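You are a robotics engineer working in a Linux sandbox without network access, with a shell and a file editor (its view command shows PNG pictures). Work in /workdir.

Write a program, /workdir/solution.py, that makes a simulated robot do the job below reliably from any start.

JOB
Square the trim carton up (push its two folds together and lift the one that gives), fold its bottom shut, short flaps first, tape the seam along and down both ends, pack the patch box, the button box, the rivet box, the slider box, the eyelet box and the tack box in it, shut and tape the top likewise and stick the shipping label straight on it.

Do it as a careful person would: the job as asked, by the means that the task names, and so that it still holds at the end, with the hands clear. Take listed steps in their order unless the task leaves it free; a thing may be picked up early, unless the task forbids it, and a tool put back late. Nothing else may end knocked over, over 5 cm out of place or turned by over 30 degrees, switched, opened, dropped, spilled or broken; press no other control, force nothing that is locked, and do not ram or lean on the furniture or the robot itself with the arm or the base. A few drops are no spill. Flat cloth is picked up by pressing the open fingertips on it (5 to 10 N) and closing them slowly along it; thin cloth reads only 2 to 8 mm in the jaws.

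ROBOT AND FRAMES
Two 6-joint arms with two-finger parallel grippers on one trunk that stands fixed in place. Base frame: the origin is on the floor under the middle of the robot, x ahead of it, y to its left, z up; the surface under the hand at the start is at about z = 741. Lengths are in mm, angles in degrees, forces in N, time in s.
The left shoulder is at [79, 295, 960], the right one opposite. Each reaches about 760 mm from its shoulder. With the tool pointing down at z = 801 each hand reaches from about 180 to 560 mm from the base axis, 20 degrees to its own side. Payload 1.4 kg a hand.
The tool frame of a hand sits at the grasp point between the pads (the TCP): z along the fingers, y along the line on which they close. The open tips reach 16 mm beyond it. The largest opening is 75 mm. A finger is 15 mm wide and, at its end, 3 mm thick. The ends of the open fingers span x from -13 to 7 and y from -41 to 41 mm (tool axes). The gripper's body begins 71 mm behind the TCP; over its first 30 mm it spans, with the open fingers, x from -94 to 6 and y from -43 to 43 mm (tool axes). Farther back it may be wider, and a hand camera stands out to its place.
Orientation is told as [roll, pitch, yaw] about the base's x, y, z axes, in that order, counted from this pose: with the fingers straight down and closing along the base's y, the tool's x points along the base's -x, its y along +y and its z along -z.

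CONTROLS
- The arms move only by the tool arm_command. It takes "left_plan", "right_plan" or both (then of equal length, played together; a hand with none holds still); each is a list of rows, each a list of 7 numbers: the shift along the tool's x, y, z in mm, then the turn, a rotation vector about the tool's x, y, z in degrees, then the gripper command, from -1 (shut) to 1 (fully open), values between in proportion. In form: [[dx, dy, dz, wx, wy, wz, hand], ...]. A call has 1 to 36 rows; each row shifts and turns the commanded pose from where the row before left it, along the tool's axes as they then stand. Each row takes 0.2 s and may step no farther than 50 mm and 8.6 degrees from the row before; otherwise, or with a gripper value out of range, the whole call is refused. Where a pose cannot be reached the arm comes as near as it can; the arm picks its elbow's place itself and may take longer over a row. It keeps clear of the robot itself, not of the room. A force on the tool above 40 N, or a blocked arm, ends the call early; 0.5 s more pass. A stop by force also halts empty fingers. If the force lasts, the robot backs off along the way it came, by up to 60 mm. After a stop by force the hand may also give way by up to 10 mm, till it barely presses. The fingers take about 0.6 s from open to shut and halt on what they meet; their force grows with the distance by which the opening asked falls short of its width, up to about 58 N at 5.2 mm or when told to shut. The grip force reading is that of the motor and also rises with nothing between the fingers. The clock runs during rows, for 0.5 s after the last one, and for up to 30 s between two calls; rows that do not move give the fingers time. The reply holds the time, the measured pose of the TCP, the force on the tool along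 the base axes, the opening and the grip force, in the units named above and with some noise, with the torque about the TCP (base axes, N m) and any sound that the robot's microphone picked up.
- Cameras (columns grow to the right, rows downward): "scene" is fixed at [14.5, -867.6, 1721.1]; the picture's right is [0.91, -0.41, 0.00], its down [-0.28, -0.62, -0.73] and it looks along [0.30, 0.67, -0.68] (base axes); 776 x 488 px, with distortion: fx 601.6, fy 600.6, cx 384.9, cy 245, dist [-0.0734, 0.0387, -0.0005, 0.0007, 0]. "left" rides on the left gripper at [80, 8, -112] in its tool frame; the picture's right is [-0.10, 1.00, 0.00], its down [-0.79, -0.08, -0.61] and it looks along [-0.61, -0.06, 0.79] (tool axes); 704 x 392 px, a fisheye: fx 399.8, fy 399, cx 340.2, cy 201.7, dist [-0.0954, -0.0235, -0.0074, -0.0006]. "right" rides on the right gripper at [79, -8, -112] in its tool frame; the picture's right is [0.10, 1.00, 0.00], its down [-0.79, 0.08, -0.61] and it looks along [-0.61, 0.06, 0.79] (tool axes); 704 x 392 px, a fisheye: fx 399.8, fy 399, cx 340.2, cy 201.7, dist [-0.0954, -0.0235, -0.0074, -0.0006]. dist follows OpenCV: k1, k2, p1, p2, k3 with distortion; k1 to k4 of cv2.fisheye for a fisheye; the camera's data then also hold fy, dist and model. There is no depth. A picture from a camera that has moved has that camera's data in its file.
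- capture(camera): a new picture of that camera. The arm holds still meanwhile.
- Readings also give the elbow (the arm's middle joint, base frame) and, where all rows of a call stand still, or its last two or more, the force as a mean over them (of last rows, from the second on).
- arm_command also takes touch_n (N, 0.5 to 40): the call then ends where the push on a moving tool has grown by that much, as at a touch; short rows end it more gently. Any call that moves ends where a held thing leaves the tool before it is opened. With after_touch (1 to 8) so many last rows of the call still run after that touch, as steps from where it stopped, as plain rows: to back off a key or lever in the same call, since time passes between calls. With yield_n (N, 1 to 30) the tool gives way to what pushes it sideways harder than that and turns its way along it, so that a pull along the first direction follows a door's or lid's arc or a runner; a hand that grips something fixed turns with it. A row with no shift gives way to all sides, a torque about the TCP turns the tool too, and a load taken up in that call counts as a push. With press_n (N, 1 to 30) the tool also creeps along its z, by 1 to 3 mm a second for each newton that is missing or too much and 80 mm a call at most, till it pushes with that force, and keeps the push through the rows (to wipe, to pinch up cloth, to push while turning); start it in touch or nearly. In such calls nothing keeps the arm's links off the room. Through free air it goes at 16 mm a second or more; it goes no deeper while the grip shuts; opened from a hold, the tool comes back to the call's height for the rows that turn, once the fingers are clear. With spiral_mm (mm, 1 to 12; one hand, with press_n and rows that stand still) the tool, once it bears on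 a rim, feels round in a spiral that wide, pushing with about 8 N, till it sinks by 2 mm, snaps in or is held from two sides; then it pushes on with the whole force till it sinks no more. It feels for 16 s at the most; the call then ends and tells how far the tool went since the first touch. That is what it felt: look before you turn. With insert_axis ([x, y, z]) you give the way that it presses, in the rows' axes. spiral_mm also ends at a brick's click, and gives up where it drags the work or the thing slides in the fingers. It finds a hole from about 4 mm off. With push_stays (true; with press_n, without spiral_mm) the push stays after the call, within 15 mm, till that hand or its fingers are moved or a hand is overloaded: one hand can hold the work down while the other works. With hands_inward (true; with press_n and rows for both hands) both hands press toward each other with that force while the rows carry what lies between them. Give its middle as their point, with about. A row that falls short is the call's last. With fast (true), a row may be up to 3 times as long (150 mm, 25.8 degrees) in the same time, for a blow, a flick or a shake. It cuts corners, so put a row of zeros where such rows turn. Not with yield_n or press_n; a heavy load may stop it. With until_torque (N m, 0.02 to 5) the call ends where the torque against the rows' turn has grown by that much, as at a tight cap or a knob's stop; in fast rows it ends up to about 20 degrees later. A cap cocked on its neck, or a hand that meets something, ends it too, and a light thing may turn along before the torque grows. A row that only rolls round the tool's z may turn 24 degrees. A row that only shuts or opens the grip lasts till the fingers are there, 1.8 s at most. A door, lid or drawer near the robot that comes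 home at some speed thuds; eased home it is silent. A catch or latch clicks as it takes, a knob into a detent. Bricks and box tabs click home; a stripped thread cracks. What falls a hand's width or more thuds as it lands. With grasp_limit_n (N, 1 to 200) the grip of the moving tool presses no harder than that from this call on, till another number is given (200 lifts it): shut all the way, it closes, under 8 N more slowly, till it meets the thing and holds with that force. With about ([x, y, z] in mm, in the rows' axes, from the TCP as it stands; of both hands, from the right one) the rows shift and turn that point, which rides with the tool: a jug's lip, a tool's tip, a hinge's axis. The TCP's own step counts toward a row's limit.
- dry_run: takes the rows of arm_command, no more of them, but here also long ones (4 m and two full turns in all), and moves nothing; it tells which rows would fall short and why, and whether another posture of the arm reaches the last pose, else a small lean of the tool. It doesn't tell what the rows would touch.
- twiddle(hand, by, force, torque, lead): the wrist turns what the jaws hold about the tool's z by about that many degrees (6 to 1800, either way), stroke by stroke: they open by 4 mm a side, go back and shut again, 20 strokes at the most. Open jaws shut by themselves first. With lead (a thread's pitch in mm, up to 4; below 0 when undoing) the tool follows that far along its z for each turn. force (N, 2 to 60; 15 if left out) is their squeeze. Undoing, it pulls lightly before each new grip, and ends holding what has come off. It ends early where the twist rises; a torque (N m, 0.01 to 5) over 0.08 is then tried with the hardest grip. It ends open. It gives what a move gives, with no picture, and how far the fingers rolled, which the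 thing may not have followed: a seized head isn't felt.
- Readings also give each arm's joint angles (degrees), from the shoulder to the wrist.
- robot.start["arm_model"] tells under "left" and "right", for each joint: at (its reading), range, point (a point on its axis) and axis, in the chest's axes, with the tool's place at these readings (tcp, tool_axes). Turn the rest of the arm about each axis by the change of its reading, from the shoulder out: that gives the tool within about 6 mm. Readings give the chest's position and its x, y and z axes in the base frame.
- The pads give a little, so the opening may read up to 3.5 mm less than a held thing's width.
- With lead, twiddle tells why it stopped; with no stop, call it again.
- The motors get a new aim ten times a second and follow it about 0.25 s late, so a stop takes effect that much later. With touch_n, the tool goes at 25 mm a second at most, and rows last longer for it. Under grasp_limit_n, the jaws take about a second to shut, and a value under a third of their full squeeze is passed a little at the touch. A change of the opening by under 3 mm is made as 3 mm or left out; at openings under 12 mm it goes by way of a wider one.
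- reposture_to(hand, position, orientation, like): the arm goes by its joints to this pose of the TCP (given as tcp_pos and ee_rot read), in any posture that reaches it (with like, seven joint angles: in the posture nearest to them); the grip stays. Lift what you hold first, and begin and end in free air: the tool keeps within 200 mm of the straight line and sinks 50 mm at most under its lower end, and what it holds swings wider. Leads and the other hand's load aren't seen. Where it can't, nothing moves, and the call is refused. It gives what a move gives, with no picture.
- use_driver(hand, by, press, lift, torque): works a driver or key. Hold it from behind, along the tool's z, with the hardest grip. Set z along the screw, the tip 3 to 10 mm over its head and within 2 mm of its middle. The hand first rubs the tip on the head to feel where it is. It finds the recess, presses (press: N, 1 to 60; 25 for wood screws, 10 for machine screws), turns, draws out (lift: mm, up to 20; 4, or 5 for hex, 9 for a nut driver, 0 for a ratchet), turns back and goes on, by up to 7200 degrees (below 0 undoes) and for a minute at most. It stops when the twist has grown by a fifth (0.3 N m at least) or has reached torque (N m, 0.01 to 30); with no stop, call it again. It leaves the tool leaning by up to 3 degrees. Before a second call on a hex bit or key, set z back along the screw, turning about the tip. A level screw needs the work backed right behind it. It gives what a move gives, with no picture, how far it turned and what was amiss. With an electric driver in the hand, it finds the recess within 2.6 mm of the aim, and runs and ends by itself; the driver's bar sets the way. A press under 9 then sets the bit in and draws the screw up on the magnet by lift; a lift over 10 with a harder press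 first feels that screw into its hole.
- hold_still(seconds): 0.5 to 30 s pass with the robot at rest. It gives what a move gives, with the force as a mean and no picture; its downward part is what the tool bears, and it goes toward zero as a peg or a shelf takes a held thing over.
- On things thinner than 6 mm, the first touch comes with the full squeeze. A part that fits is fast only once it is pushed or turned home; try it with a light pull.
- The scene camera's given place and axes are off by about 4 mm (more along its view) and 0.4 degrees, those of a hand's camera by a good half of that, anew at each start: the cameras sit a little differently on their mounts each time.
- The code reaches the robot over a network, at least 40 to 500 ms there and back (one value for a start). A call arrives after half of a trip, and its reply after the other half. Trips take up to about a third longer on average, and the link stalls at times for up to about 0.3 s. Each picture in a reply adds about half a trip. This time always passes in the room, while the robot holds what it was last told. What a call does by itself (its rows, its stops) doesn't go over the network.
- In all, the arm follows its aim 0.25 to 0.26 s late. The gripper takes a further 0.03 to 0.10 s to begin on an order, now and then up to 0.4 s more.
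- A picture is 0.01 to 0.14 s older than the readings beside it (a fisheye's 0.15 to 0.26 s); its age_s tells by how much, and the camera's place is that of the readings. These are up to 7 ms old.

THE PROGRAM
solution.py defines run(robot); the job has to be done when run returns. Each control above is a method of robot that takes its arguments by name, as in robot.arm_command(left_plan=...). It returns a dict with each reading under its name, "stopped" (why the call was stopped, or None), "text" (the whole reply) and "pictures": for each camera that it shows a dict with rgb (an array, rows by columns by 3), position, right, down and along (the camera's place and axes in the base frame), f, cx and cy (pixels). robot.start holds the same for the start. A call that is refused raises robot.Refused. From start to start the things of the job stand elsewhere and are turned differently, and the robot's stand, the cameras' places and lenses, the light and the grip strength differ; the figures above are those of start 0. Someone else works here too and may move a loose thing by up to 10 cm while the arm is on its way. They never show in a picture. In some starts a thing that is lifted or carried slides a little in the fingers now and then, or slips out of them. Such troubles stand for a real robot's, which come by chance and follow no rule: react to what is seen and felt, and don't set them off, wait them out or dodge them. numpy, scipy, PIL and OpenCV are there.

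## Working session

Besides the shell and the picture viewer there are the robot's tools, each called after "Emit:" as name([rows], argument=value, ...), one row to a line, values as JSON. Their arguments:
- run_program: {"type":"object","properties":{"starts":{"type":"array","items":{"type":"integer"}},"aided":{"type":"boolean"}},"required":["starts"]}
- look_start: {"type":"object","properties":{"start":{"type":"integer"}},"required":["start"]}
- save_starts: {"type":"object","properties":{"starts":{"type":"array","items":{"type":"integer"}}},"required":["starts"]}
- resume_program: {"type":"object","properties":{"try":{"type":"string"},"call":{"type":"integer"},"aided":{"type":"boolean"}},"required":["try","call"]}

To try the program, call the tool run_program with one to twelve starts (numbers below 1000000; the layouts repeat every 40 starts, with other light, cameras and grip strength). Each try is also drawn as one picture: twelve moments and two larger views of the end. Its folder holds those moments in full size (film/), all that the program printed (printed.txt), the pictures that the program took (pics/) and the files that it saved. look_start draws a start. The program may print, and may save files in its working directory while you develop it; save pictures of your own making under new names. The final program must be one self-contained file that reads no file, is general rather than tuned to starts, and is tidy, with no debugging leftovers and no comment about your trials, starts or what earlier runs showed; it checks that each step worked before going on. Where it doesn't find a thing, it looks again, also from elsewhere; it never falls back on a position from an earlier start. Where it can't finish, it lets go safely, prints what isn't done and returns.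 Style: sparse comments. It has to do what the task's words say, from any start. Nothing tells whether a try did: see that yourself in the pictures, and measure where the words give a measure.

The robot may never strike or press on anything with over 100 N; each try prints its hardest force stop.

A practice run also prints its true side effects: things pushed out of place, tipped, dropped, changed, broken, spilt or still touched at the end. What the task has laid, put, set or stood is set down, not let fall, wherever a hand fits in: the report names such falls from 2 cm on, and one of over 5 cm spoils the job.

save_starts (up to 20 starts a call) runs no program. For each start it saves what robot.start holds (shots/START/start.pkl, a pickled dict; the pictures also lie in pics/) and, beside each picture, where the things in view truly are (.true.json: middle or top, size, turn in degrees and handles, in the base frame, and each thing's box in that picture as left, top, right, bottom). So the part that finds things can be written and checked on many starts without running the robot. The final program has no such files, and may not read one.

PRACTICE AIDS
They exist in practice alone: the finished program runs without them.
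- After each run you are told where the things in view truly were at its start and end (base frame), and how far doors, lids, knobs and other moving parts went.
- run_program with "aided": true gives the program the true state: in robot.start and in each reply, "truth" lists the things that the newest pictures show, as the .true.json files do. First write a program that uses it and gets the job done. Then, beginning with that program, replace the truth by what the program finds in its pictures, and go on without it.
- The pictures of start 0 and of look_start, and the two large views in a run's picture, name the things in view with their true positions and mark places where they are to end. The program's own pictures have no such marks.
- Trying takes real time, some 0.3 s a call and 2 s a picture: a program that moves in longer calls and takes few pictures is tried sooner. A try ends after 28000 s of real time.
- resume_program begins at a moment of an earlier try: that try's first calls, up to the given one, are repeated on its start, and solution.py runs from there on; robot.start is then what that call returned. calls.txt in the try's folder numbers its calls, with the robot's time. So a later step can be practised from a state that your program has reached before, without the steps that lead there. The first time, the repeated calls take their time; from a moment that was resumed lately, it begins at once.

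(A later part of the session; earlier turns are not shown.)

View /workdir/tmp/m.png

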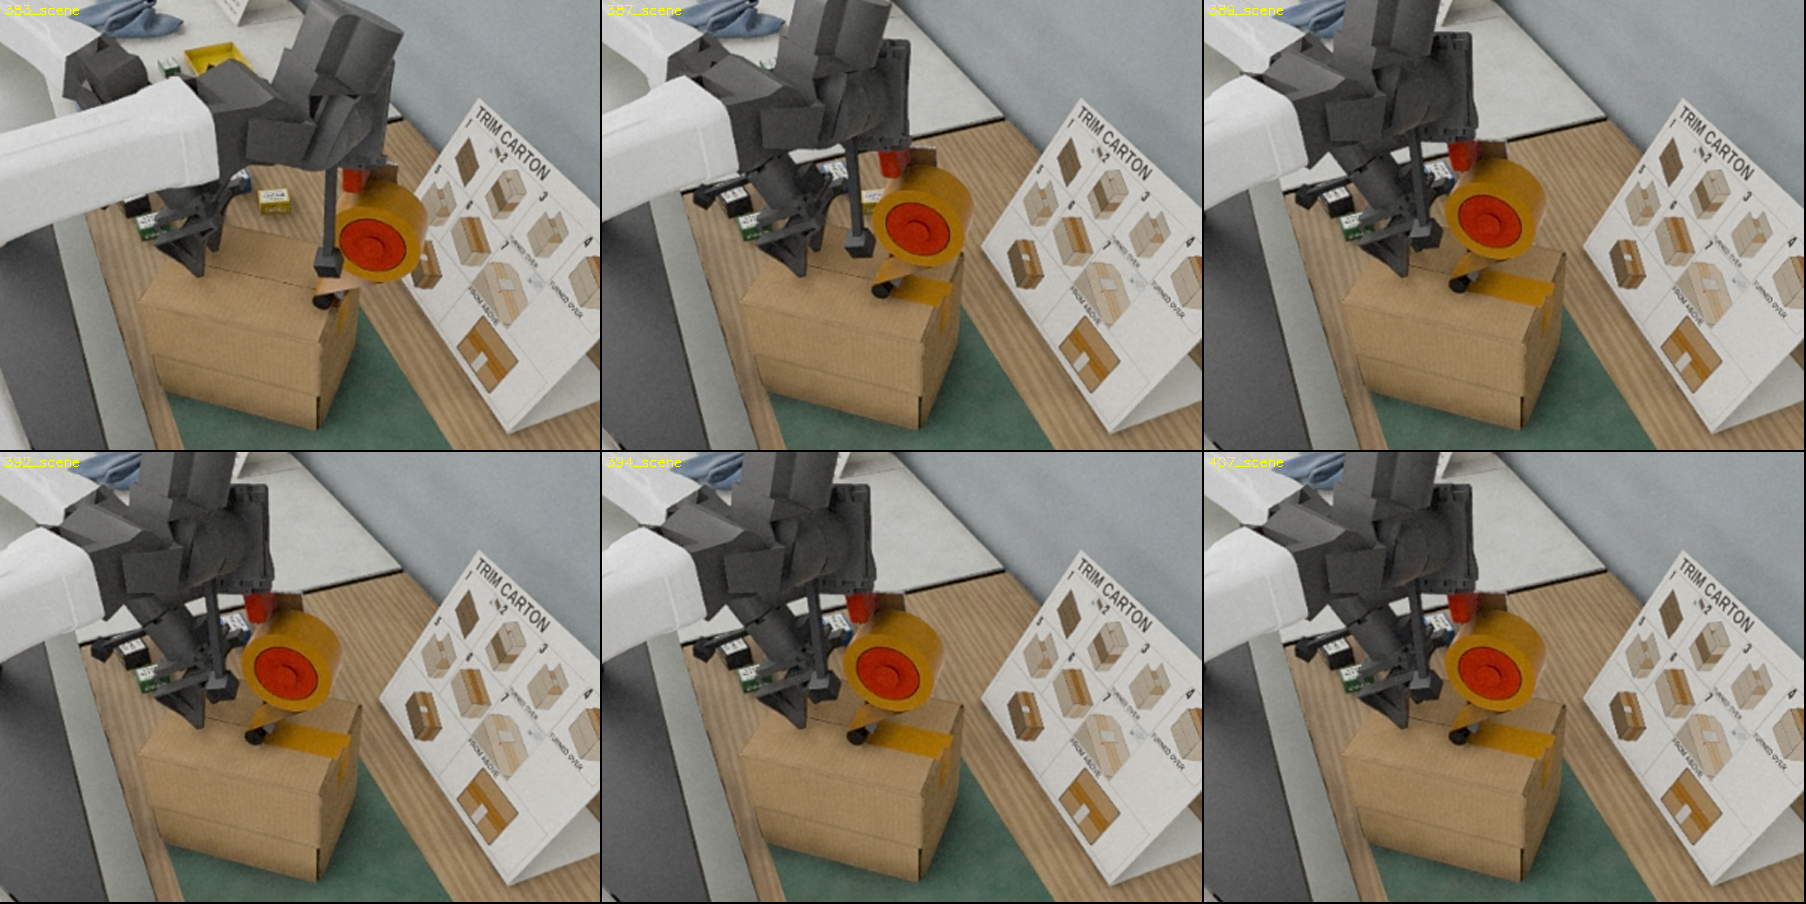

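```bash
cd /workdir && cat > t3.py <<'EOF'
def run(robot):
    job = mkjob(robot); arms = job.arms
    p, R = arms.reading("right")
    for d in ((-20, 15, 0), (20, -15, 0), (0, 0, 20)):
        row = [*(R.T @ V(*d)), 0, 0, 0, -1]
        try: print(d, robot.dry_run(right_plan=[row] * 3)["text"][:900])
        except Exception as e: print(repr(e))
    out = robot.arm_command(right_plan=[[*(R.T @ V(-8, 6, 0)), 0, 0, 0, -1]] * 4)
    print(out["text"][:1500]); print([k for k in out])
EOF
NOMOCK=1 python3 mk.py t3.py 065_start12 351
```

```text
resume 065_start12 351
```

Emit:
resume_program(try="065_start12", call=351, aided=true)

```text
start 12: the program ran to its end; ended at 553 s after 4 calls; force stops 0; side effects: tc carton back bottom is still touched; tc carton front bottom is still touched; tc gun is still touched; picture: runs/066_start12/film.png
truly, at the start (base frame, mm): trim carton middle [459.0, -84.0, 743.0], turned -83.0 degrees; patch box middle [545.0, 222.0, 758.0], turned -107.0 degrees; trim carton inside top [415.0, -89.0, 829.0], turned -83.0 degrees; button box middle [434.0, 199.0, 757.0], turned 160.0 degrees; rivet box middle [348.0, 204.0, 755.0], turned 75.0 degrees; slider box middle [401.0, 287.0, 755.0], turned -178.0 degrees; eyelet box middle [615.0, -11.0, 755.0], turned 99.0 degrees; tack box middle [625.0, 65.0, 755.0], turned -139.0 degrees; shipping label middle [498.0, -456.0, 815.0], turned -94.0 degrees; trim carton front bottom flap middle [366.0, -95.0, 743.0], turned to 0.0 degrees (shut 90.0, open 0.0); trim carton left bottom flap middle [365.0, -60.0, 750.0], turned to 0.0 degrees (shut 90.0, open 0.0); trim carton back bottom flap middle [387.0, -264.0, 753.0], turned to 0.0 degrees (shut 90.0,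 open 0.0); trim carton left wall middle [455.0, -49.0, 750.0], turned to 2.0 degrees (shut 90.0, open 0.0); trim carton right bottom flap middle [395.0, -298.0, 746.0], turned to -0.0 degrees (shut 90.0, open 0.0); trim carton back wall middle [480.0, -252.0, 753.0], turned to 178.0 degrees (shut 90.0, open 0.0); trim carton right wall middle [484.0, -287.0, 746.0], turned to 2.0 degrees (shut 90.0, open 0.0)
truly, at the end (base frame, mm): trim carton middle [342.0, -131.0, 877.0], turned -40.0 degrees; patch box middle [309.0, 396.0, 758.0], turned -81.0 degrees; trim carton inside top [398.0, -65.0, 922.0], turned -40.0 degrees; button box middle [511.0, 380.0, 757.0], turned 90.0 degrees; rivet box middle [410.0, 403.0, 755.0], turned -75.0 degrees; slider box middle [431.0, 303.0, 755.0], turned -90.0 degrees; eyelet box middle [329.0, 303.0, 754.0], turned 180.0 degrees; tack box middle [557.0, 286.0, 754.0], turned -14.0 degrees; shipping label middle [498.0, -456.0, 815.0], turned -94.0 degrees; trim carton left bottom flap middle [339.0, -18.0, 920.0], turned to 95.6 degrees (shut 90.0, open 0.0); trim carton front bottom flap middle [370.0, -98.0, 928.0], turned to 90.4 degrees (shut 90.0, open 0.0); trim carton left wall middle [307.0, 11.0, 877.0], turned to 87.7 degrees (shut 90.0, open 0.0); trim carton back bottom flap middle [431.0, -35.0, 928.0], turned to 90.5 degrees (shut 90.0, open 0.0); red tape gun middle [428.0, -96.0, 1088.0], turned -45.0 degrees; trim carton back wall middle [458.0, -2.0, 877.0], turned to 92.3 degrees (shut 90.0, open 0.0); trim carton right bottom flap middle [462.0, -116.0, 917.0], turned to 99.1 degrees (shut 90.0, open 0.0)
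truly, parts that move: trim carton front bottom flap turns from 90 (shut) to 0 (open) degrees: 0 at the start, -2.7 to 90.4 on the way, 90.4 at the end; trim carton left bottom flap turns from 90 (shut) to 0 (open) degrees: 0 at the start, 0 to 161.7 on the way, 95.6 at the end; trim carton back bottom flap turns from 90 (shut) to 0 (open) degrees: 0 at the start, -7.9 to 90.5 on the way, 90.5 at the end; trim carton left wall turns from 90 (shut) to 0 (open) degrees: 2 at the start, 2 to 87.7 on the way, 87.7 at the end; trim carton right bottom flap turns from 90 (shut) to 0 (open) degrees: -0 at the start, -0 to 162.3 on the way, 99.1 at the end; trim carton back wall turns from 90 (shut) to 0 (open) degrees: 178 at the start, 92.3 to 178 on the way, 92.3 at the end; trim carton right wall turns from 90 (shut) to 0 (open) degrees: 2 at the start, 2 to 87.7 on the way, 87.7 at the end; trim carton left top flap turns from 90 (shut) to 0 (open) degrees: 0.2 at the start, 0.2 to 0.2 on the way, 0.2 at the end
```

```bash
cd /workdir && cat runs/066_start12/log.txt
```

```text
(-20, 15, 0) right hand would fall short: row 1, 2, 3 (row 1: the arm would meet the other arm; short by 25.0 mm and 0.0 degrees; no clear posture reaches the last pose from here)
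(20, -15, 0) every row is in reach
(0, 0, 20) every row is in reach
time_s: 552.5
left_tcp_pos: [354.8, -6.9, 937.6]
left_ee_rot: [1.0, -27.5, -37.7]
left_force: [2.7, -1.5, 4.1]
left_torque: [-0.06, -0.01, -0.03]
left_grip_width: 48.6
left_finger_force: 1.0
left_joint angles: [47.4, 19.0, 0.0, 93.5, 40.5, 95.5, 8.6]
left_elbow: [132.0, 222.1, 1210.0]
right_tcp_pos: [405.6, -63.6, 1169.9]
right_ee_rot: [-27.2, -71.3, 77.7]
right_force: [2.5, -0.5, 5.4]
right_torque: [-0.02, 0.05, 0.06]
right_grip_width: 21.8
right_finger_force: 51.6
right_joint angles: [28.0, -12.6, 0.0, 101.7, 18.7, 69.7, -15.2]
right_elbow: [26.9, -318.0, 1218.2]
right hand out of reach, approached as far as the arm can: row 1 (row 1: the arm would meet the other arm; short by 10.0 mm and 0.0 degrees)
right joints allow a turn about the tool's z of: [130.0, -10.0]
chest position: [-0.1, 0.1, 960.1]
chest axes: [[1.0, 0.0, 0.0001], [0.0, 1.0, 0.0], [-0.0001, 0.0, 1.0]]
['stopped', 'text', 'time_s', 'left_tcp_pos', 'left_ee_rot', 'left_force', 'left_torque', 'left_grip_width', 'left_finger_force', 'left_joint angles', 'left_elbow', 'right_tcp_pos', 'right_ee_rot', 'right_force', 'right_torque', 'right_grip_width', 'right_finger_force', 'right_joint angles', 'right_elbow', 'right hand out of reach, approached as far as the arm can', "right joints allow a turn about the tool's z of", 'chest position', 'chest axes', 'truth', 'pictures']
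```

```bash
cd /workdir && cat > tmp/t.py <<'EOF'
exec(open('/workdir/tmp/env.py').read())
job=world(12); a=job.arms
S=[json.loads(l) for l in open('/workdir/runs/065_start12/state.txt')]
for x in S:
    if x['n'] in (343,345,347,349,351):
        thaw(job,x['job']); a.last=x['last']; a.grip=x['grip']; a.sent={s:(np.array(v[0]),np.array(v[1])) for s,v in x['cmd'].items()}; a.load={s:NO_LOAD for s in SIDES}
        err=a.error
        for mode in ('true','nominal','nominal cmd'):
            a.correct(err if mode=='true' else {s:np.zeros(15) for s in SIDES})
            qs={s:a.q(s) if mode=='true' else a.motors(s,a.reading(s) if mode=='nominal' else a.sent[s]) for s in SIDES}
            B={s:a.spheres(s,qs[s]) for s in SIDES}
            d=cdist(B['left'][0],B['right'][0])-B['left'][1][:,None]-B['right'][1]; i,j=np.unravel_index(d.argmin(),d.shape)
            print(x['n'],mode,'%.0f'%d.min(),i-len(d),j-d.shape[1], end=' | ')
        print(a.last['left_tcp_pos'],a.last['left_grip_width'])
print(err)
EOF
python3 tmp/t.py | grep -v search; grep -h "" runs/065_start12/printed.txt | head -20
```

```text
343 true 130 -15 -21 | 343 nominal 127 -15 -21 | 343 nominal cmd 148 -15 -60 | [354.9, -5.1, 936.6] 49.0
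345 true 96 -15 -21 | 345 nominal 92 -15 -56 | 345 nominal cmd 110 -15 -64 | [354.9, -5.1, 936.6] 49.0
347 true 64 -15 -21 | 347 nominal 57 -15 -56 | 347 nominal cmd 71 -15 -64 | [354.9, -5.1, 936.6] 49.0
349 true 31 -15 -50 | 349 nominal 24 -15 -60 | 349 nominal cmd 43 -15 -64 | [354.9, -5.1, 936.6] 49.0
351 true 29 -15 -21 | 351 nominal 26 -15 -60 | 351 nominal cmd 121 -13 -62 | [354.7, -6.9, 937.7] 48.6
{'left': array([ -0.4,  -0.3,   0.2,  -5.6,  -1.6,  -2.4, -19.2,  -0.4,   2.1,  -2.1,   2.1,  -3.5,   0.2,   0.4,  -0.1]), 'right': array([ 0.2, -0.7,  0.8,  4.9,  1.4,  0.4, 24.6,  3.4, -0.1, -2. ,  1. ,  1.6,  0.1, -0.4, -0. ])}
```

```bash
cd /workdir && sed -i 's/note(lab("left", i) + "\/" + lab("right", j), d.min(), 20)/note(lab("left", i) + "\/" + lab("right", j), d.min(), 50)/' mk.py && cat allmock.sh report.sh && DRY=1 S=12 V=1 python3 mk.py t1.py | grep -A1 "/" | grep -v "^--" | cut -c1-130 | head -70
```

```text
#!/bin/bash
# allmock.sh "starts"
for s in $1; do echo $s; done | xargs -P 2 -I{} sh -c 'V=1 DRY=1 S={} OMP_NUM_THREADS=1 OPENBLAS_NUM_THREADS=1 python3 mk.py t1.py > tmp/mock_{}.txt 2>&1'
#!/bin/bash
for s in $1; do f=tmp/mock_$s.txt; echo "-- $s: $(grep -E 'mock ok|Failed|Error' $f | tail -1) $(grep -E ', in [a-z_]+$' $f | sed 's/.*in //' | tail -n +4 | tr '\n' '>') sh$(grep -c ' shift ' $f) $(grep 'flat carton' $f | sed 's/.*to //') $(grep "clamp \[" $f | sed 's/.*\(\[.*\]\).*/\1/' | tr -d '.\n')"; grep '^!' $f | grep -v -E "${3:-zzz}" | head -${2:-3} | cut -c1-120; done
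! #255 finger/finger=48
#255 fold 90 extra 0.0
! #256 finger/finger=48
! #257 finger/finger=49
== 6 fold the long bottom flaps: call 260, t=441 (real 1)
! #284 r:load-carton7=-9 finger/load=22
#284 roll (-10, 12, 8, 1, -9)
! #285 finger/load=25 body/load=47
#286 roll (30, 12, 15, 1, -7)
! #291 r:load-carton4=-10 r:load-carton5=-11 r:load-carton6=-12 cam/load=48
#291 roll (128, 9, 45, 0, -3)
! #292 r:load-carton1=-12 r:load-carton5=-12 r:load-carton6=-11 cam/load=44
#292 roll (133, 0, 46, 0, -2)
! #293 r:load-carton1=-9 cam/load=43
#293 roll (134, -6, 46, -2, -2)
! #294 r:load-carton1=-9 cam/load=43
#294 roll (134, -6, 46, -6, -2)
! #295 r:load-carton1=-9 cam/load=42
#295 roll (134, -22, 46, -6, -2)
! #296 r:load-carton1=-9 cam/load=42
#296 roll (134, -38, 46, -6, -2)
! #297 r:load-carton1=-9 cam/load=42
#297 roll (134, -54, 46, -6, -2)
! #298 r:load-carton1=-9 cam/load=43
! #299 cam/load=49
== 7 tape the bottom: call 309, t=543 (real 1)
! #508 finger/finger=50
#508 fold 90 extra 0.0
! #509 finger/finger=50
! #510 finger/finger=50
== 11 fold the long top flaps: call 513, t=922 (real 1)
! #537 r:load-carton7=-10 finger/load=20
#537 roll (-10, 12, 8, 1, -9)
! #538 finger/load=25 body/load=49
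#539 roll (30, 12, 15, 1, -7)
! #545 r:load-carton1=-12 r:load-carton4=-10 r:load-carton5=-11 cam/load=47
#545 roll (133, 0, 46, 0, -2)
! #546 cam/load=43
#546 roll (134, -6, 46, -2, -2)
! #547 cam/load=43
#547 roll (134, -6, 46, -6, -2)
! #548 cam/load=43
#548 roll (134, -22, 46, -6, -2)
! #549 cam/load=43
#549 roll (134, -38, 46, -6, -2)
! #550 cam/load=44
#550 roll (134, -54, 46, -6, -2)
! #551 cam/load=44
== 12 tape the top: call 562, t=1023 (real 1)
```

```bash
cd /workdir && python3 - <<'EOF'
exec(open('/workdir/tmp/ed.py').read())
sub('mk.py','''note(lab("left", i) + "/" + lab("right", j), d.min(), 50)''','''note(lab("left", i) + "/" + lab("right", j), d.min(), 18)
            for h, dd in zip(M["SIDES"], (d, d.T)): dd[len(dd) - 15 - len(a.load[h]):len(dd) - 15] = 999
            i, j = np.unravel_index(d.argmin(), d.shape); note("guard:" + lab("left", i) + "/" + lab("right", j), d.min(), 56)''')
EOF
DRY=1 S=12 V=1 python3 mk.py t1.py | grep -A1 "guard" | grep -v "^--" | sed 's/r:load-carton[0-9]*=-[0-9]* //g' | cut -c1-130 | head -50
```

```text
! #254 guard:finger/finger=54
#254 fold 75 extra 0.0
! #255 guard:finger/finger=48
#255 fold 90 extra 0.0
! #256 guard:finger/finger=48
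! #257 guard:finger/finger=49
== 6 fold the long bottom flaps: call 260, t=441 (real 1)
! #284 guard:arm/finger=29
#284 roll (-10, 12, 8, 1, -9)
! #285 guard:arm/finger=30 guard:body/finger=51
#286 roll (30, 12, 15, 1, -7)
! #507 guard:finger/finger=56
#507 fold 75 extra 0.0
! #508 guard:finger/finger=50
#508 fold 90 extra 0.0
! #509 guard:finger/finger=50
! #510 guard:finger/finger=50
== 11 fold the long top flaps: call 513, t=922 (real 1)
! #537 guard:arm/finger=29
#537 roll (-10, 12, 8, 1, -9)
! #538 guard:arm/finger=32 guard:body/finger=54
#539 roll (30, 12, 15, 1, -7)
```

```bash
cd /workdir && cat > tmp/e1.py <<'EOF'
exec(open('/workdir/tmp/ed.py').read())
sub('src/g_tape.py','''(-80, 12, 6, 1, -8), (-45, 12, 7, 1, -9), (-10, 12, 8, 1, -9))''','''(-80, 12, 6, 1, -8), (-48, 12, 7, 1, -10))''')
sub('src/g_tape.py','''roll((30, 12, 15, 1, -7),''','''roll((-10, 12, 9, 1, -8), (30, 12, 15, 1, -7),''')
sub('src/b_arms.py','''            if self.last["stopped"]:
                self.sent.update({s: self.reading(s) for s in paths})
                self.correct(self.error)
                if "left the tool" in self.last["stopped"]:
                    raise Lost("a held thing slipped out of the fingers")
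                return self.last["stopped"]
''','''            stopped = self.last["stopped"] or ("held back" if "would meet" in self.last["text"] else None)
            if stopped:
                self.sent.update({s: self.reading(s) for s in paths})
                self.correct(self.error)
                if "left the tool" in stopped:
                    raise Lost("a held thing slipped out of the fingers")
                return stopped
''')
sub('src/b_arms.py','(cdist(P, Q) - r[:, None] - t).min() - 10','(cdist(P, Q) - r[:, None] - t).min() - 20')
sub('devlib.py','''            for k in out:
''','''            for k in out:
                if "out of reach" in k: print("  SHORT #%d" % self.n, k[:5], str(out[k])[:200])
''')
EOF
python3 tmp/e1.py; python3 mk.py t2.py 065_start12 s6 | sed 's/r:load-carton[0-9]*=-[0-9]* *//g' | cut -c1-150 | grep -v "^! #[0-9]* $" | head -24
```

```text
resume 065_start12 312
mock ok, 626 s (cpu 9)
== 7 tape the bottom: call 361, t=102 (real 1)
== 8 turn the carton over: call 394, t=183 (real 3)
! #417 l:cam-carton5=7
! #418 l:cam-carton5=7
! #419 l:cam-carton5=6
! #432 l:cam-carton5=5 l:arm-carton4=8 l:arm-carton7=2
! #433 l:arm-carton4=8 l:cam-carton5=6 l:arm-carton7=2
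! #434 l:cam-carton5=5 l:arm-carton7=2
! #449 l:cam-carton5=6
! #450 l:cam-carton5=6
! #451 l:cam-carton5=5
! #464 l:cam-carton5=6
! #465 l:cam-carton5=6
! #466 l:cam-carton5=7
== 9 pack the boxes: call 517, t=401 (real 2)
== 10 fold the short top flaps: call 548, t=449 (real 1)
! #575 guard:finger/finger=56
! #576 guard:finger/finger=50
! #577 guard:finger/finger=50
! #578 guard:finger/finger=50
== 11 fold the long top flaps: call 581, t=503 (real 1)
== 12 tape the top: call 630, t=605 (real 1)
```

Emit:
resume_program(try="065_start12", call=312, aided=true)

```text
start 12: the program ran to its end; ended at 582 s after 66 calls; force stops 0; side effects: tc gun is still touched; picture: runs/067_start12/film.png
truly, at the start (base frame, mm): trim carton middle [459.0, -84.0, 743.0], turned -83.0 degrees; patch box middle [545.0, 222.0, 758.0], turned -107.0 degrees; trim carton inside top [415.0, -89.0, 829.0], turned -83.0 degrees; button box middle [434.0, 199.0, 757.0], turned 160.0 degrees; rivet box middle [348.0, 204.0, 755.0], turned 75.0 degrees; slider box middle [401.0, 287.0, 755.0], turned -178.0 degrees; eyelet box middle [615.0, -11.0, 755.0], turned 99.0 degrees; tack box middle [625.0, 65.0, 755.0], turned -139.0 degrees; shipping label middle [498.0, -456.0, 815.0], turned -94.0 degrees; trim carton front bottom flap middle [366.0, -95.0, 743.0], turned to 0.0 degrees (shut 90.0, open 0.0); trim carton left bottom flap middle [365.0, -60.0, 750.0], turned to 0.0 degrees (shut 90.0, open 0.0); trim carton back bottom flap middle [387.0, -264.0, 753.0], turned to 0.0 degrees (shut 90.0, open 0.0); trim carton left wall middle [455.0, -49.0, 750.0], turned to 2.0 degrees (shut 90.0, open 0.0); trim carton right bottom flap middle [395.0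, -298.0, 746.0], turned to -0.0 degrees (shut 90.0, open 0.0); trim carton back wall middle [480.0, -252.0, 753.0], turned to 178.0 degrees (shut 90.0, open 0.0); trim carton right wall middle [484.0, -287.0, 746.0], turned to 2.0 degrees (shut 90.0, open 0.0)
truly, at the end (base frame, mm): trim carton middle [345.0, -133.0, 877.0], turned -39.0 degrees; patch box middle [309.0, 396.0, 758.0], turned -81.0 degrees; trim carton inside top [400.0, -66.0, 922.0], turned -39.0 degrees; button box middle [511.0, 380.0, 757.0], turned 90.0 degrees; rivet box middle [410.0, 403.0, 755.0], turned -75.0 degrees; slider box middle [431.0, 303.0, 755.0], turned -90.0 degrees; eyelet box middle [329.0, 303.0, 754.0], turned 180.0 degrees; tack box middle [557.0, 286.0, 754.0], turned -14.0 degrees; shipping label middle [498.0, -456.0, 815.0], turned -94.0 degrees; trim carton back bottom flap middle [432.0, -36.0, 928.0], turned to 90.5 degrees (shut 90.0, open 0.0); red tape gun middle [278.0, 71.0, 1066.0], turned -42.0 degrees; trim carton back wall middle [459.0, -3.0, 877.0], turned to 92.3 degrees (shut 90.0, open 0.0); trim carton right bottom flap middle [465.0, -117.0, 917.0], turned to 99.1 degrees (shut 90.0, open 0.0); trim carton front bottom flap middle [372.0, -100.0, 928.0], turned to 90.4 degrees (shut 90.0, open 0.0); trim carton left bottom flap middle [340.0, -20.0, 920.0], turned to 95.5 degrees (shut 90.0, open 0.0); trim carton right wall middle [497.0, -145.0, 877.0], turned to 87.7 degrees (shut 90.0, open 0.0)
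truly, parts that move: trim carton front bottom flap turns from 90 (shut) to 0 (open) degrees: 0 at the start, -2.7 to 90.4 on the way, 90.4 at the end; trim carton left bottom flap turns from 90 (shut) to 0 (open) degrees: 0 at the start, 0 to 161.7 on the way, 95.5 at the end; trim carton back bottom flap turns from 90 (shut) to 0 (open) degrees: 0 at the start, -7.9 to 90.5 on the way, 90.5 at the end; trim carton left wall turns from 90 (shut) to 0 (open) degrees: 2 at the start, 2 to 87.7 on the way, 87.7 at the end; trim carton right bottom flap turns from 90 (shut) to 0 (open) degrees: -0 at the start, -0 to 162.3 on the way, 99.1 at the end; trim carton back wall turns from 90 (shut) to 0 (open) degrees: 178 at the start, 92.3 to 178 on the way, 92.3 at the end; trim carton right wall turns from 90 (shut) to 0 (open) degrees: 2 at the start, 2 to 87.7 on the way, 87.7 at the end; trim carton left top flap turns from 90 (shut) to 0 (open) degrees: 0.2 at the start, 0.2 to 0.2 on the way, 0.2 at the end
```

```bash
cd /workdir && cut -c1-160 runs/067_start12/log.txt | sed 's/ up 0,0,100//; s/|0,0,.,0//; s/ w 21.8//' | tail -22; python3 vw.py 67:12 3 1.5 "(100,60,500,360)" "-12,-9,-6,-4,-2,-1"
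```

```text
#342 roll (-122, 13, 3, 1, -2) at -101,7,8 F 0,0,-1  >C 400,-67,877 yaw 50 sh 88 fl 90,96,90,99
#344 roll (-110, 12, 4, 1, -7) at -94,7,7 F 1,0,-7  >C 400,-67,877 yaw 50 sh 88 fl 90,96,90,99
#346 roll (-80, 12, 6, 1, -8) at -68,3,7 F 1,0,-8  >C 400,-67,877 yaw 50 sh 88 fl 90,96,90,99
#348 roll (-48, 12, 7, 1, -10) at -41,1,7 F 1,0,-10  >C 400,-67,877 yaw 50 sh 88 fl 90,96,90,99
#351 roll (-10, 12, 9, 1, -8) at -3,-1,7 F 1,0,-7  >C 400,-67,877 yaw 50 sh 88 fl 90,96,90,99
#353 roll (30, 12, 15, 1, -7) at 36,-1,7 F 1,0,-7  >C 400,-67,877 yaw 50 sh 88 fl 90,96,90,99
#355 roll (65, 12, 24, 1, -7) at 74,-1,7 F 0,-1,-7  >C 400,-67,877 yaw 50 sh 88 fl 90,96,90,99
  KEY #356 heard rip, rip
#357 roll (95, 12, 33, 1, -6) at 102,-3,7 F 0,-1,-5  >C 400,-67,877 yaw 50 sh 88 fl 90,96,90,99
#359 roll (115, 12, 40, 1, -6) at 143,-5,-11 F 0,0,-1  >C 400,-67,877 yaw 50 sh 88 fl 90,96,90,99
#361 roll (122, 12, 44, 0, -5) at 139,1,-8 F -1,-1,-1  >C 400,-67,877 yaw 50 sh 88 fl 90,96,90,99
#363 roll (128, 9, 45, 0, -3) at 139,-3,-3 F 0,0,0  >C 400,-67,877 yaw 50 sh 88 fl 90,96,90,99
#365 roll (133, 0, 46, 0, -2) at 143,-3,-3 F -1,-1,-1  >C 400,-67,877 yaw 50 sh 88 fl 90,96,90,99
#367 roll (134, -6, 46, -2, -2) at 130,3,-3 F -2,0,-1  >C 400,-67,877 yaw 50 sh 88 fl 90,96,90,99
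  KEY #368 heard snap
#369 roll (134, -6, 46, -6, -2) at 76,32,17 F -2,-1,-1  >C 402,-68,877 yaw 51 sh 88 fl 90,96,90,99
#371 roll (134, -22, 46, -6, -2) at 62,21,8 F -1,0,-2  >C 402,-68,877 yaw 51 sh 88 fl 90,96,90,99
#373 roll (134, -38, 46, -6, -2) at 53,13,8 F -1,0,-4  >C 402,-68,877 yaw 51 sh 88 fl 90,96,90,99
#375 roll (134, -54, 46, -6, -2) at 47,6,8 F -2,0,-7  >C 402,-68,877 yaw 51 sh 88 fl 90,96,90,99
  SHORT #376 right row 7 (row 7: the arm would meet the other arm; short by 9.0 mm and 4.0 degrees)
  KEY #377 the left forearm leant on something, up to 4 N 
FAILED #377 Failed('no free way for the arm') tape:1205>put_gun:1122>travel:478
```

View /workdir/tmp/m.png

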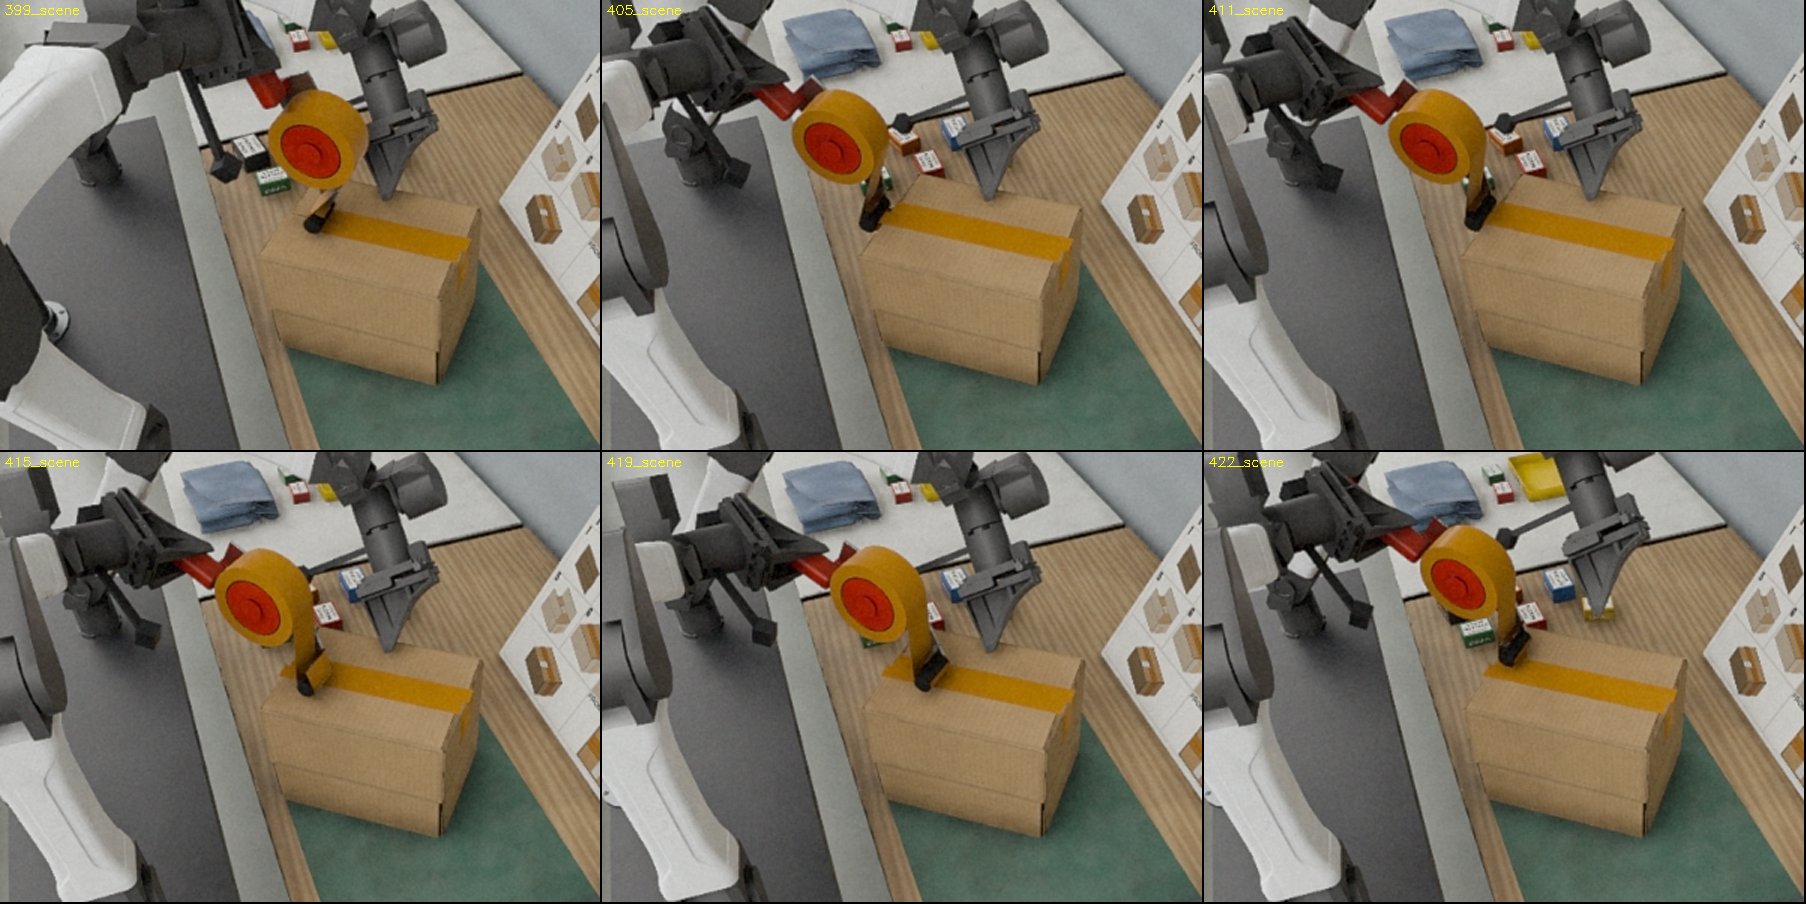

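```bash
cd /workdir && grep -l snap runs/*/log.txt runs/*/printed.txt 2>/dev/null; for f in $(grep -l snap runs/0[0-5]*/log.txt runs/0[0-5]*/printed.txt 2>/dev/null | tail -2); do echo $f; grep -B12 -A2 snap $f | cut -c1-170 | head -40; done
```

```text
runs/045_start7/log.txt
runs/046_start7/log.txt
runs/047_start7/log.txt
runs/067_start12/log.txt
runs/046_start7/log.txt
#185 (112, 12, 46) at 116,-2,14 phi 44 roll -1 F -1,-1,-7 w 21.8 L -2,1,-16
#186 (125.10582854123025, 10.59110991546882, 48) at 106,10,13 phi 50 roll 1 F 0,1,-4 w 21.8 L -2,1,-16
#187 (128.88291723621256, 8.829824531467901, 48) at 95,17,12 phi 53 roll 3 F -1,0,-3 w 21.8 L -2,1,-16
#188 (132.39230484541326, 5.000000000000002, 48) at 81,21,12 phi 56 roll 5 F -1,0,-1 w 21.8 L -2,1,-16
  KEY #189 heard snap
  TEXT #189 heard: snap
#189 (133.95433637710096, 0.04586891297189766, 48) at 70,15,21 phi 58 roll 5 F -1,0,0 w 21.8 L -2,1,-16
#190 (134, -12, 48) at 61,9,21 phi 60 roll 5 F -1,0,-1 w 21.8 L -2,1,-16
#191 (134, -22, 48) at 58,5,14 phi 60 roll 4 F -1,0,-1 w 21.8 L -2,1,-16
#192 (134, -32, 48) at 55,3,12 phi 61 roll 4 F -1,0,-2 w 21.8 L -2,1,-16
      #193 C 385,-49,877 yaw 55 e3 0,0,100 shear 88 flaps 90,90,90,90 | 0,0,0,0 e2
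  KEY #194 heard rip
  TEXT #194 heard: rip
#194 (134, -32, 46) at 88,-37,12 phi 54 roll -1 F 2,0,-6 w 21.8 L -2,1,-16
#195 (150, -30, 42) at 145,-32,-16 phi 42 roll -2 F 0,0,-2 w 21.8 L -2,0,-16
#196 (160, 10, 35) at 160,-10,7 phi 35 roll -0 F 0,1,1 w 21.8 L -2,1,-16
  KEY #197 heard snap
  TEXT #197 heard: snap
#197 (160, 70, 25) at 160,-5,68 phi 25 roll -0 F 0,1,0 w 21.8 L -2,1,-16
#198 (160, 150, 15) at 158,1,156 phi 15 roll -1 F 0,-1,-2 w 21.8 L -2,0,-16
runs/047_start7/log.txt
#192 (134, -30, 46) at 127,0,-29 phi 47 roll 1 F -7,-2,-3 w 21.8 L 0,0,-15
#193 (134, -38, 46) at 127,0,-37 phi 47 roll 1 F -7,-2,-3 w 21.8 L 0,0,-15
  KEY #194 heard rip
  TEXT #194 heard: rip
#194 (134, -46, 46) at 128,0,-45 phi 47 roll 1 F -7,-3,-3 w 21.8 L 0,0,-15
#195 (134, -54, 46) at 128,-1,-53 phi 47 roll 1 F -7,-2,-3 w 21.8 L 0,0,-15
      #196 C 395,-54,877 yaw 58 e3 0,0,100 shear 88 flaps 90,90,90,90 | 0,0,0,0 e1
#197 (134, -54, 46) at 131,-10,-53 phi 45 roll -1 F 0,-1,-1 w 21.8 L 0,0,-15
#198 (150, -54, 42) at 144,-5,-55 phi 42 roll -0 F 1,1,1 w 21.8 L 0,0,-15
#199 (165, -54, 35) at 164,-3,-55 phi 35 roll -0 F 0,0,-1 w 21.8 L 0,0,-15
#200 (180, -54, 30) at 180,-3,-55 phi 30 roll -0 F 0,1,0 w 21.8 L 0,0,-15
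#201 (175, -10, 25) at 175,0,-12 phi 25 roll -0 F 0,0,0 w 21.8 L 0,0,-15
  KEY #202 heard snap
  TEXT #202 heard: snap
#202 (160, 70, 25) at 162,1,74 phi 24 roll -1 F -1,-1,-2 w 21.8 L 0,0,-15
#203 (160, 150, 15) at 157,-1,156 phi 15 roll -1 F 0,-1,-2 w 21.8 L 0,0,-15
```

```bash
cd /workdir && grep -E "^#1(8[0-9]|9[0-2]) " runs/047_start7/log.txt | cut -c1-120; grep -E "^#1(6[0-9]|7[0-9]) " runs/047_start7/log.txt | cut -c1-120; grep -E "^#3[23][0-9] " runs/067_start12/log.txt | cut -c1-70;  ls runs/047_start7/pics | tail -8
```

```text
#185 (122, 12, 44) at 118,1,13 phi 44 roll -0 F 0,-1,-5 w 21.8 L -2,1,-16
#186 (128, 9, 45) at 119,2,12 phi 45 roll 0 F 1,0,-3 w 21.8 L -2,1,-16
#187 (133, 0, 46) at 133,-5,2 phi 45 roll -1 F 0,0,-2 w 21.8 L -2,1,-16
#188 (134, -6, 46) at 136,-1,-9 phi 45 roll -0 F -2,0,-1 w 21.8 L -2,1,-16
#189 (134, -6, 46) at 125,10,-9 phi 47 roll 1 F -5,0,-1 w 21.8 L 0,0,-15
#190 (134, -14, 46) at 127,7,-14 phi 47 roll 1 F -7,-2,-3 w 21.8 L 0,0,-15
#191 (134, -22, 46) at 127,2,-21 phi 47 roll 1 F -7,-3,-3 w 21.8 L 0,0,-15
#192 (134, -30, 46) at 127,0,-29 phi 47 roll 1 F -7,-2,-3 w 21.8 L 0,0,-15
#320 gun w 21.8
#325 over the seam at -140,0,38 F 0,0,-1 w 21.8  >C 400,-67,877 yaw 50
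#328 roll (-155, -50, -3) at -153,2,-53 F 0,0,0 w 21.8  >C 400,-67,877
#330 roll (-138, -50, -3, 2) at -130,5,-52 F 2,0,-1 w 21.8  >C 400,-67
#332 roll (-136, -50, -3, 5) at -135,5,-53 F 5,-1,-1 w 21.8  >C 400,-6
#334 roll (-136, -30, -3, 5, 1) at -135,3,-28 F 5,-1,-1 w 21.8  >C 400
#336 roll (-136, -12, -2, 5, 1) at -135,-2,-10 F 4,-1,0 w 21.8  >C 400
#338 roll (-136, -6, -1, 1.5, 1) at -125,-9,0 F 1,1,0 w 21.8  >C 400,-
244_scene.json
244_scene.png
254_scene.json
254_scene.png
257_scene.json
257_scene.png
260_left.json
260_left.png
```

```bash
cd /workdir && cat > tmp/e1.py <<'EOF'
exec(open('/workdir/tmp/ed.py').read())
between('src/g_tape.py','        roll((-10, 12, 9, 1, -8)','        arms.go(left=beside(0, 60))','''        roll((-10, 12, 9, 1, -8), (30, 12, 15, 1, -7), (65, 12, 24, 1, -7), (92, 12, 33, 1, -6), (108, 12, 39, 0, -5), (124, 10, 44, 0, -2))
        roll((136, -4, 46), (136, -22, 46), (134, -22, 46, -2), (134, -24, 46, -5, -1), free=(across, EZ))
        roll(*((134, up, 46, -6, -2) for up in (-36, -49, -62)))
        arms.go(right=[gun(*row) for row in ((134, -62, 46), (150, -62, 42), (165, -60, 35), (175, -54, 30), (175, -10, 25),
                                             (160, 70, 25), (160, 150, 15))], step=10)
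''')
sub('src/g_tape.py','''gun(-175, -45, -3)], step=15)
        roll((-155, -50, -3), free=(across, EZ))
        roll((-138, -50, -3, 2), (-136, -50, -3, 5), free=(across, EZ))
        roll((-136, -30, -3, 5, 1),''','''gun(-175, -50, -3)], step=15)
        roll((-155, -56, -3), (-138, -56, -3, 2), (-136, -56, -3, 5), free=(across, EZ))
        roll((-136, -42, -3, 5, 1), (-136, -27, -3, 5, 1),''')
sub('devlib.py','and out[k] != "rip"','and not str(out[k]).replace("rip", "").strip(", ") == ""')
EOF
python3 tmp/e1.py; python3 mk.py t2.py 065_start12 s6 | sed 's/r:load-carton[0-9]*=-[0-9]* *//g' | cut -c1-150 | grep -v "^! #[0-9]* $" | head -6
```

```text
resume 065_start12 312
mock ok, 629 s (cpu 9)
== 7 tape the bottom: call 362, t=103 (real 1)
== 8 turn the carton over: call 395, t=184 (real 3)
! #418 l:cam-carton5=7
! #419 l:cam-carton5=7
```

Emit:
resume_program(try="065_start12", call=312, aided=true)

```text
start 12: the program ran to its end; ended at 1227 s after 451 calls; force stops 0; side effects: none; picture: runs/068_start12/film.png
truly, at the start (base frame, mm): trim carton middle [459.0, -84.0, 743.0], turned -83.0 degrees; patch box middle [545.0, 222.0, 758.0], turned -107.0 degrees; trim carton inside top [415.0, -89.0, 829.0], turned -83.0 degrees; button box middle [434.0, 199.0, 757.0], turned 160.0 degrees; rivet box middle [348.0, 204.0, 755.0], turned 75.0 degrees; slider box middle [401.0, 287.0, 755.0], turned -178.0 degrees; eyelet box middle [615.0, -11.0, 755.0], turned 99.0 degrees; tack box middle [625.0, 65.0, 755.0], turned -139.0 degrees; shipping label middle [498.0, -456.0, 815.0], turned -94.0 degrees; trim carton front bottom flap middle [366.0, -95.0, 743.0], turned to 0.0 degrees (shut 90.0, open 0.0); trim carton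 left bottom flap middle [365.0, -60.0, 750.0], turned to 0.0 degrees (shut 90.0, open 0.0); trim carton back bottom flap middle [387.0, -264.0, 753.0], turned to 0.0 degrees (shut 90.0, open 0.0); trim carton left wall middle [455.0, -49.0, 750.0], turned to 2.0 degrees (shut 90.0, open 0.0); trim carton right bottom flap middle [395.0, -298.0, 746.0], turned to -0.0 degrees (shut 90.0, open 0.0); trim carton back wall middle [480.0, -252.0, 753.0], turned to 178.0 degrees (shut 90.0, open 0.0); trim carton right wall middle [484.0, -287.0, 746.0], turned to 2.0 degrees (shut 90.0, open 0.0)
truly, at the end (base frame, mm): trim carton middle [455.0, 1.0, 793.0], turned -40.0 degrees; shipping label middle [498.0, -456.0, 815.0], turned -94.0 degrees; red tape gun middle [491.0, -635.0, 769.0], turned 3.0 degrees; label feeder middle [559.0, -461.0, 777.0], turned -94.0 degrees; trim carton left top flap middle [343.0, -15.0, 837.0], turned to 93.7 degrees (shut 90.0, open 0.0); trim carton left wall middle [309.0, 11.0, 793.0], turned to 87.7 degrees (shut 90.0, open 0.0); trim carton front top flap middle [428.0, -32.0, 844.0], turned to 90.4 degrees (shut 90.0, open 0.0); trim carton back top flap middle [376.0, -103.0, 844.0], turned to 90.4 degrees (shut 90.0, open 0.0); trim carton back wall middle [348.0, -136.0, 793.0], turned to 92.3 degrees (shut 90.0, open 0.0); trim carton right top flap middle [461.0, -120.0, 835.0], turned to 96.7 degrees (shut 90.0, open 0.0); trim carton back bottom flap middle [376.0, -103.0, 743.0], turned to 90.0 degrees (shut 90.0, open 0.0)
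truly, parts that move: trim carton front bottom flap turns from 90 (shut) to 0 (open) degrees: 0 at the start, 0 to 90.4 on the way, 90.1 at the end; trim carton left bottom flap turns from 90 (shut) to 0 (open) degrees: 0 at the start, 0 to 95.6 on the way, 89.9 at the end; trim carton back bottom flap turns from 90 (shut) to 0 (open) degrees: 0 at the start, 0 to 90.5 on the way, 90 at the end; trim carton left wall turns from 90 (shut) to 0 (open) degrees: 2 at the start, 2 to 87.7 on the way, 87.7 at the end; trim carton right bottom flap turns from 90 (shut) to 0 (open) degrees: -0 at the start, -0 to 99.1 on the way, 95 at the end; trim carton back wall turns from 90 (shut) to 0 (open) degrees: 178 at the start, 92.3 to 178 on the way, 92.3 at the end; trim carton right wall turns from 90 (shut) to 0 (open) degrees: 2 at the start, 2 to 87.7 on the way, 87.7 at the end; trim carton front top flap turns from 90 (shut) to 0 (open) degrees: 1.9 at the start, 0.3 to 90.4 on the way, 90.4 at the end
```

```bash
cd /workdir && cut -c1-130 runs/068_start12/log.txt | sed 's/ up 0,0,100//; s/|0,0,.,0//; s/ w 21.8//' | sed -n '/roll (92/,$p' | grep -v -E "fold [0-9]|carry \|| gun [0-9]|off .* tilt" | sed 's/\(roll.*F [^ ]*\).*/\1/' | awk '!/^     /{print} /^     /{a[$1]=$0} /== 9/{for(k in a) print a[k]}'
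```

```text
#359 roll (92, 12, 33, 1, -6) at 100,-5,8 F 0,0,-4
#361 roll (108, 12, 39, 0, -5) at 111,1,8 F -1,-1,-4
#363 roll (124, 10, 44, 0, -2) at 131,-5,4 F 0,0,0
#365 roll (136, -4, 46) at 137,-3,4 F -1,-1,0
#367 roll (136, -22, 46) at 138,-3,-18 F 0,0,0
#369 roll (134, -22, 46, -2) at 134,0,-22 F -1,1,0
#371 roll (134, -24, 46, -5, -1) at 130,5,-25 F -4,0,-1
#373 roll (134, -36, 46, -6, -2) at 122,10,-40 F -5,-1,-1
#375 roll (134, -49, 46, -6, -2) at 123,5,-51 F -6,-2,-2
#377 roll (134, -62, 46, -6, -2) at 123,2,-64 F -6,-2,-2
  KEY #378 heard snap
   #389 C 404,-65,877 yaw 55 sh 88 fl 90,96,90,99  off 3,2,0 5
== 7 tape the bottom: call 389, t=610 (real 250)
#389 clamp [26. 26.] ((-1, 55), (-1, -45))
   #397 C 427,-26,877 yaw 40 sh 88 fl 90,96,90,99  off 7,-1,1 0
#397 clamp [30. 29.] ((-1, 5), (-1, 45))
   #405 C 437,-1,877 yaw 2 sh 88 fl 90,96,90,99  off 2,-1,1 2
#405 clamp [13. 15.] ((-1, 75), (-1, 65))
   #413 C 412,-1,829 yaw 1 up 0,100,0 sh 88 fl 90,95,90,97  off -3,-1,-1 1
#413 clamp [ 7. 10.] ((-1, 65), (-1, 50))
   #421 C 377,15,793 yaw -2 up 0,0,-100 sh 88 fl 90,95,90,96  off -3,0,-1 -2
== 8 turn the carton over: call 421, t=694 (real 107)
   #432 C 387,28,793 yaw -15 sh 92 fl 1,0,0,0|90,95,90,96  off -5,-7,-1 -0
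#442 picked patch box (1, -1, 0, 0, -10) w 49.0 49.0
#452 packed  >C 387,28,793 yaw -15 sh 92 fl 1,0,0,0|90,95,90,96
#462 picked button box (1, -1, 0, 0, -10) w 44.2 44.2
  STOP #463 stopped in row 7 (left hand): the held thing left the tool; the commanded pose is now the measured one
#463 lost: a held thing slipped out of the fingers
   search button box ([581.0, 365.0, 757.0], 0)
#465 shift button box left (1, -1, 35, 15) from [581. 365.] to [510. 380.] room 11
#473 picked button box (1, -1, 35, 15) w 46.9 46.9
  STOP #475 stopped in row 2 (left hand): the held thing left the tool; the commanded pose is now the measured one
#475 lost: a held thing slipped out of the fingers
   search button box ([504.0, 374.0, 757.0], 0)
#487 picked button box (1, 1, 0, 0, -10) w 44.2 44.2
#495 packed  >C 387,28,793 yaw -15 sh 92 fl 1,0,0,0|90,95,90,95
#505 picked rivet box (1, 1, 0, 0, -10) w 41.5 41.5
#515 packed  >C 387,29,793 yaw -15 sh 92 fl 1,0,0,0|90,95,90,96
#525 picked slider box (1, 1, 0, 0, -10) w 41.1 41.1
#535 packed  >C 387,28,793 yaw -15 sh 92 fl 1,0,0,0|90,95,90,95
#543 picked eyelet box (1, -1, 0, 0, -10) w 39.1 39.1
#553 packed  >C 387,28,793 yaw -15 sh 92 fl 1,0,0,0|90,95,90,96
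#554 shift tack box left (1, 1, 15, 0) from [557. 286.] to [430. 380.] room 21
#563 picked tack box (1, 1, 15, 0) w 39.4 39.4
#576 picked tack box (1, -1, 0, 0, -10) w 39.4 39.4
#586 packed  >C 387,29,793 yaw -15 sh 92 fl 1,0,0,0|90,95,90,96
   #590 C 387,28,793 yaw -15 sh 92 fl 1,0,0,0|90,95,90,95  off 0,0,0 -0
== 9 pack the boxes: call 590, t=982 (real 337)
     eyelet box 3,-34,32 0
     patch box 2,-36,-30 0
     slider box -3,30,2 4
     button box 4,30,-29 4
     rivet box -3,-37,3 0
#591 at the flaps
   #621 C 385,25,793 yaw -15 sh 92 fl 0,94,0,97|90,95,90,95  off -2,-4,0 0
== 10 fold the short top flaps: call 621, t=1027 (real 98)
   #632 C 402,-68,793 yaw 50 sh 92 fl 0,94,1,97|90,95,90,95  off -3,-3,-1 -0
#634 at the flaps  >C 402,-68,793 yaw 50 sh 92 fl 0,94,1,97|90,95,90,95
   #672 C 402,-68,793 yaw 50 sh 92 fl 51,94,54,97|90,95,90,95  off 0,0,0 0
== 11 fold the long top flaps: call 672, t=1088 (real 138)
#680 gun
#685 over the seam at -136,-1,29 F 0,1,2  >C 402,-68,793 yaw 50 sh 92 fl 90,94,90,97|90,95,90,95
#688 roll (-155, -56, -3) at -153,-1,-61 F 0,1,1
#690 roll (-138, -56, -3, 2) at -134,1,-56 F 2,1,1
#692 roll (-136, -56, -3, 5) at -136,2,-57 F 5,1,0
#694 roll (-136, -42, -3, 5, 1) at -136,2,-47 F 4,2,3
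#696 roll (-136, -27, -3, 5, 1) at -136,1,-32 F 4,1,3
#698 roll (-136, -12, -2, 5, 1) at -136,-1,-15 F 4,2,2
#700 roll (-136, -6, -1, 1.5, 1) at -130,-5,-5 F 1,2,2
#702 roll (-135, 10, 1, 1, 0) at -119,0,7 F 0,2,2
#704 roll (-122, 13, 3, 1, -2) at -99,7,7 F 0,1,-1
#706 roll (-110, 12, 4, 1, -7) at -92,5,7 F 1,0,-6
#708 roll (-80, 12, 6, 1, -8) at -68,2,7 F 1,0,-7
#710 roll (-48, 12, 7, 1, -10) at -39,1,7 F 1,0,-9
#713 roll (-10, 12, 9, 1, -8) at -1,1,7 F 1,0,-8
#715 roll (30, 12, 15, 1, -7) at 38,-2,6 F 1,0,-6
#717 roll (65, 12, 24, 1, -7) at 77,2,6 F -1,-2,-9
#719 roll (92, 12, 33, 1, -6) at 103,-4,7 F 0,-1,-6
#721 roll (108, 12, 39, 0, -5) at 108,0,7 F 0,0,-4
#723 roll (124, 10, 44, 0, -2) at 128,-1,0 F 0,0,0
#725 roll (136, -4, 46) at 137,-3,-5 F 0,-1,0
#727 roll (136, -22, 46) at 140,-6,-16 F -1,0,0
#729 roll (134, -22, 46, -2) at 132,3,-21 F -2,-1,0
#731 roll (134, -24, 46, -5, -1) at 136,5,-27 F -6,-2,-1
#733 roll (134, -36, 46, -6, -2) at 137,6,-40 F -7,-3,-3
#735 roll (134, -49, 46, -6, -2) at 138,2,-53 F -8,-4,-3
  KEY #736 heard snap, rip
#737 roll (134, -62, 46, -6, -2) at 138,1,-65 F -8,-4,-3
  KEY #738 heard snap
   #749 C 402,-68,793 yaw 50 sh 92 fl 90,94,90,97|90,95,90,95  off 0,0,0 0
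== 12 tape the top: call 749, t=1204 (real 329)
#757 gun
== 13 put the tape gun back: call 763, t=1226 (real 32)
```

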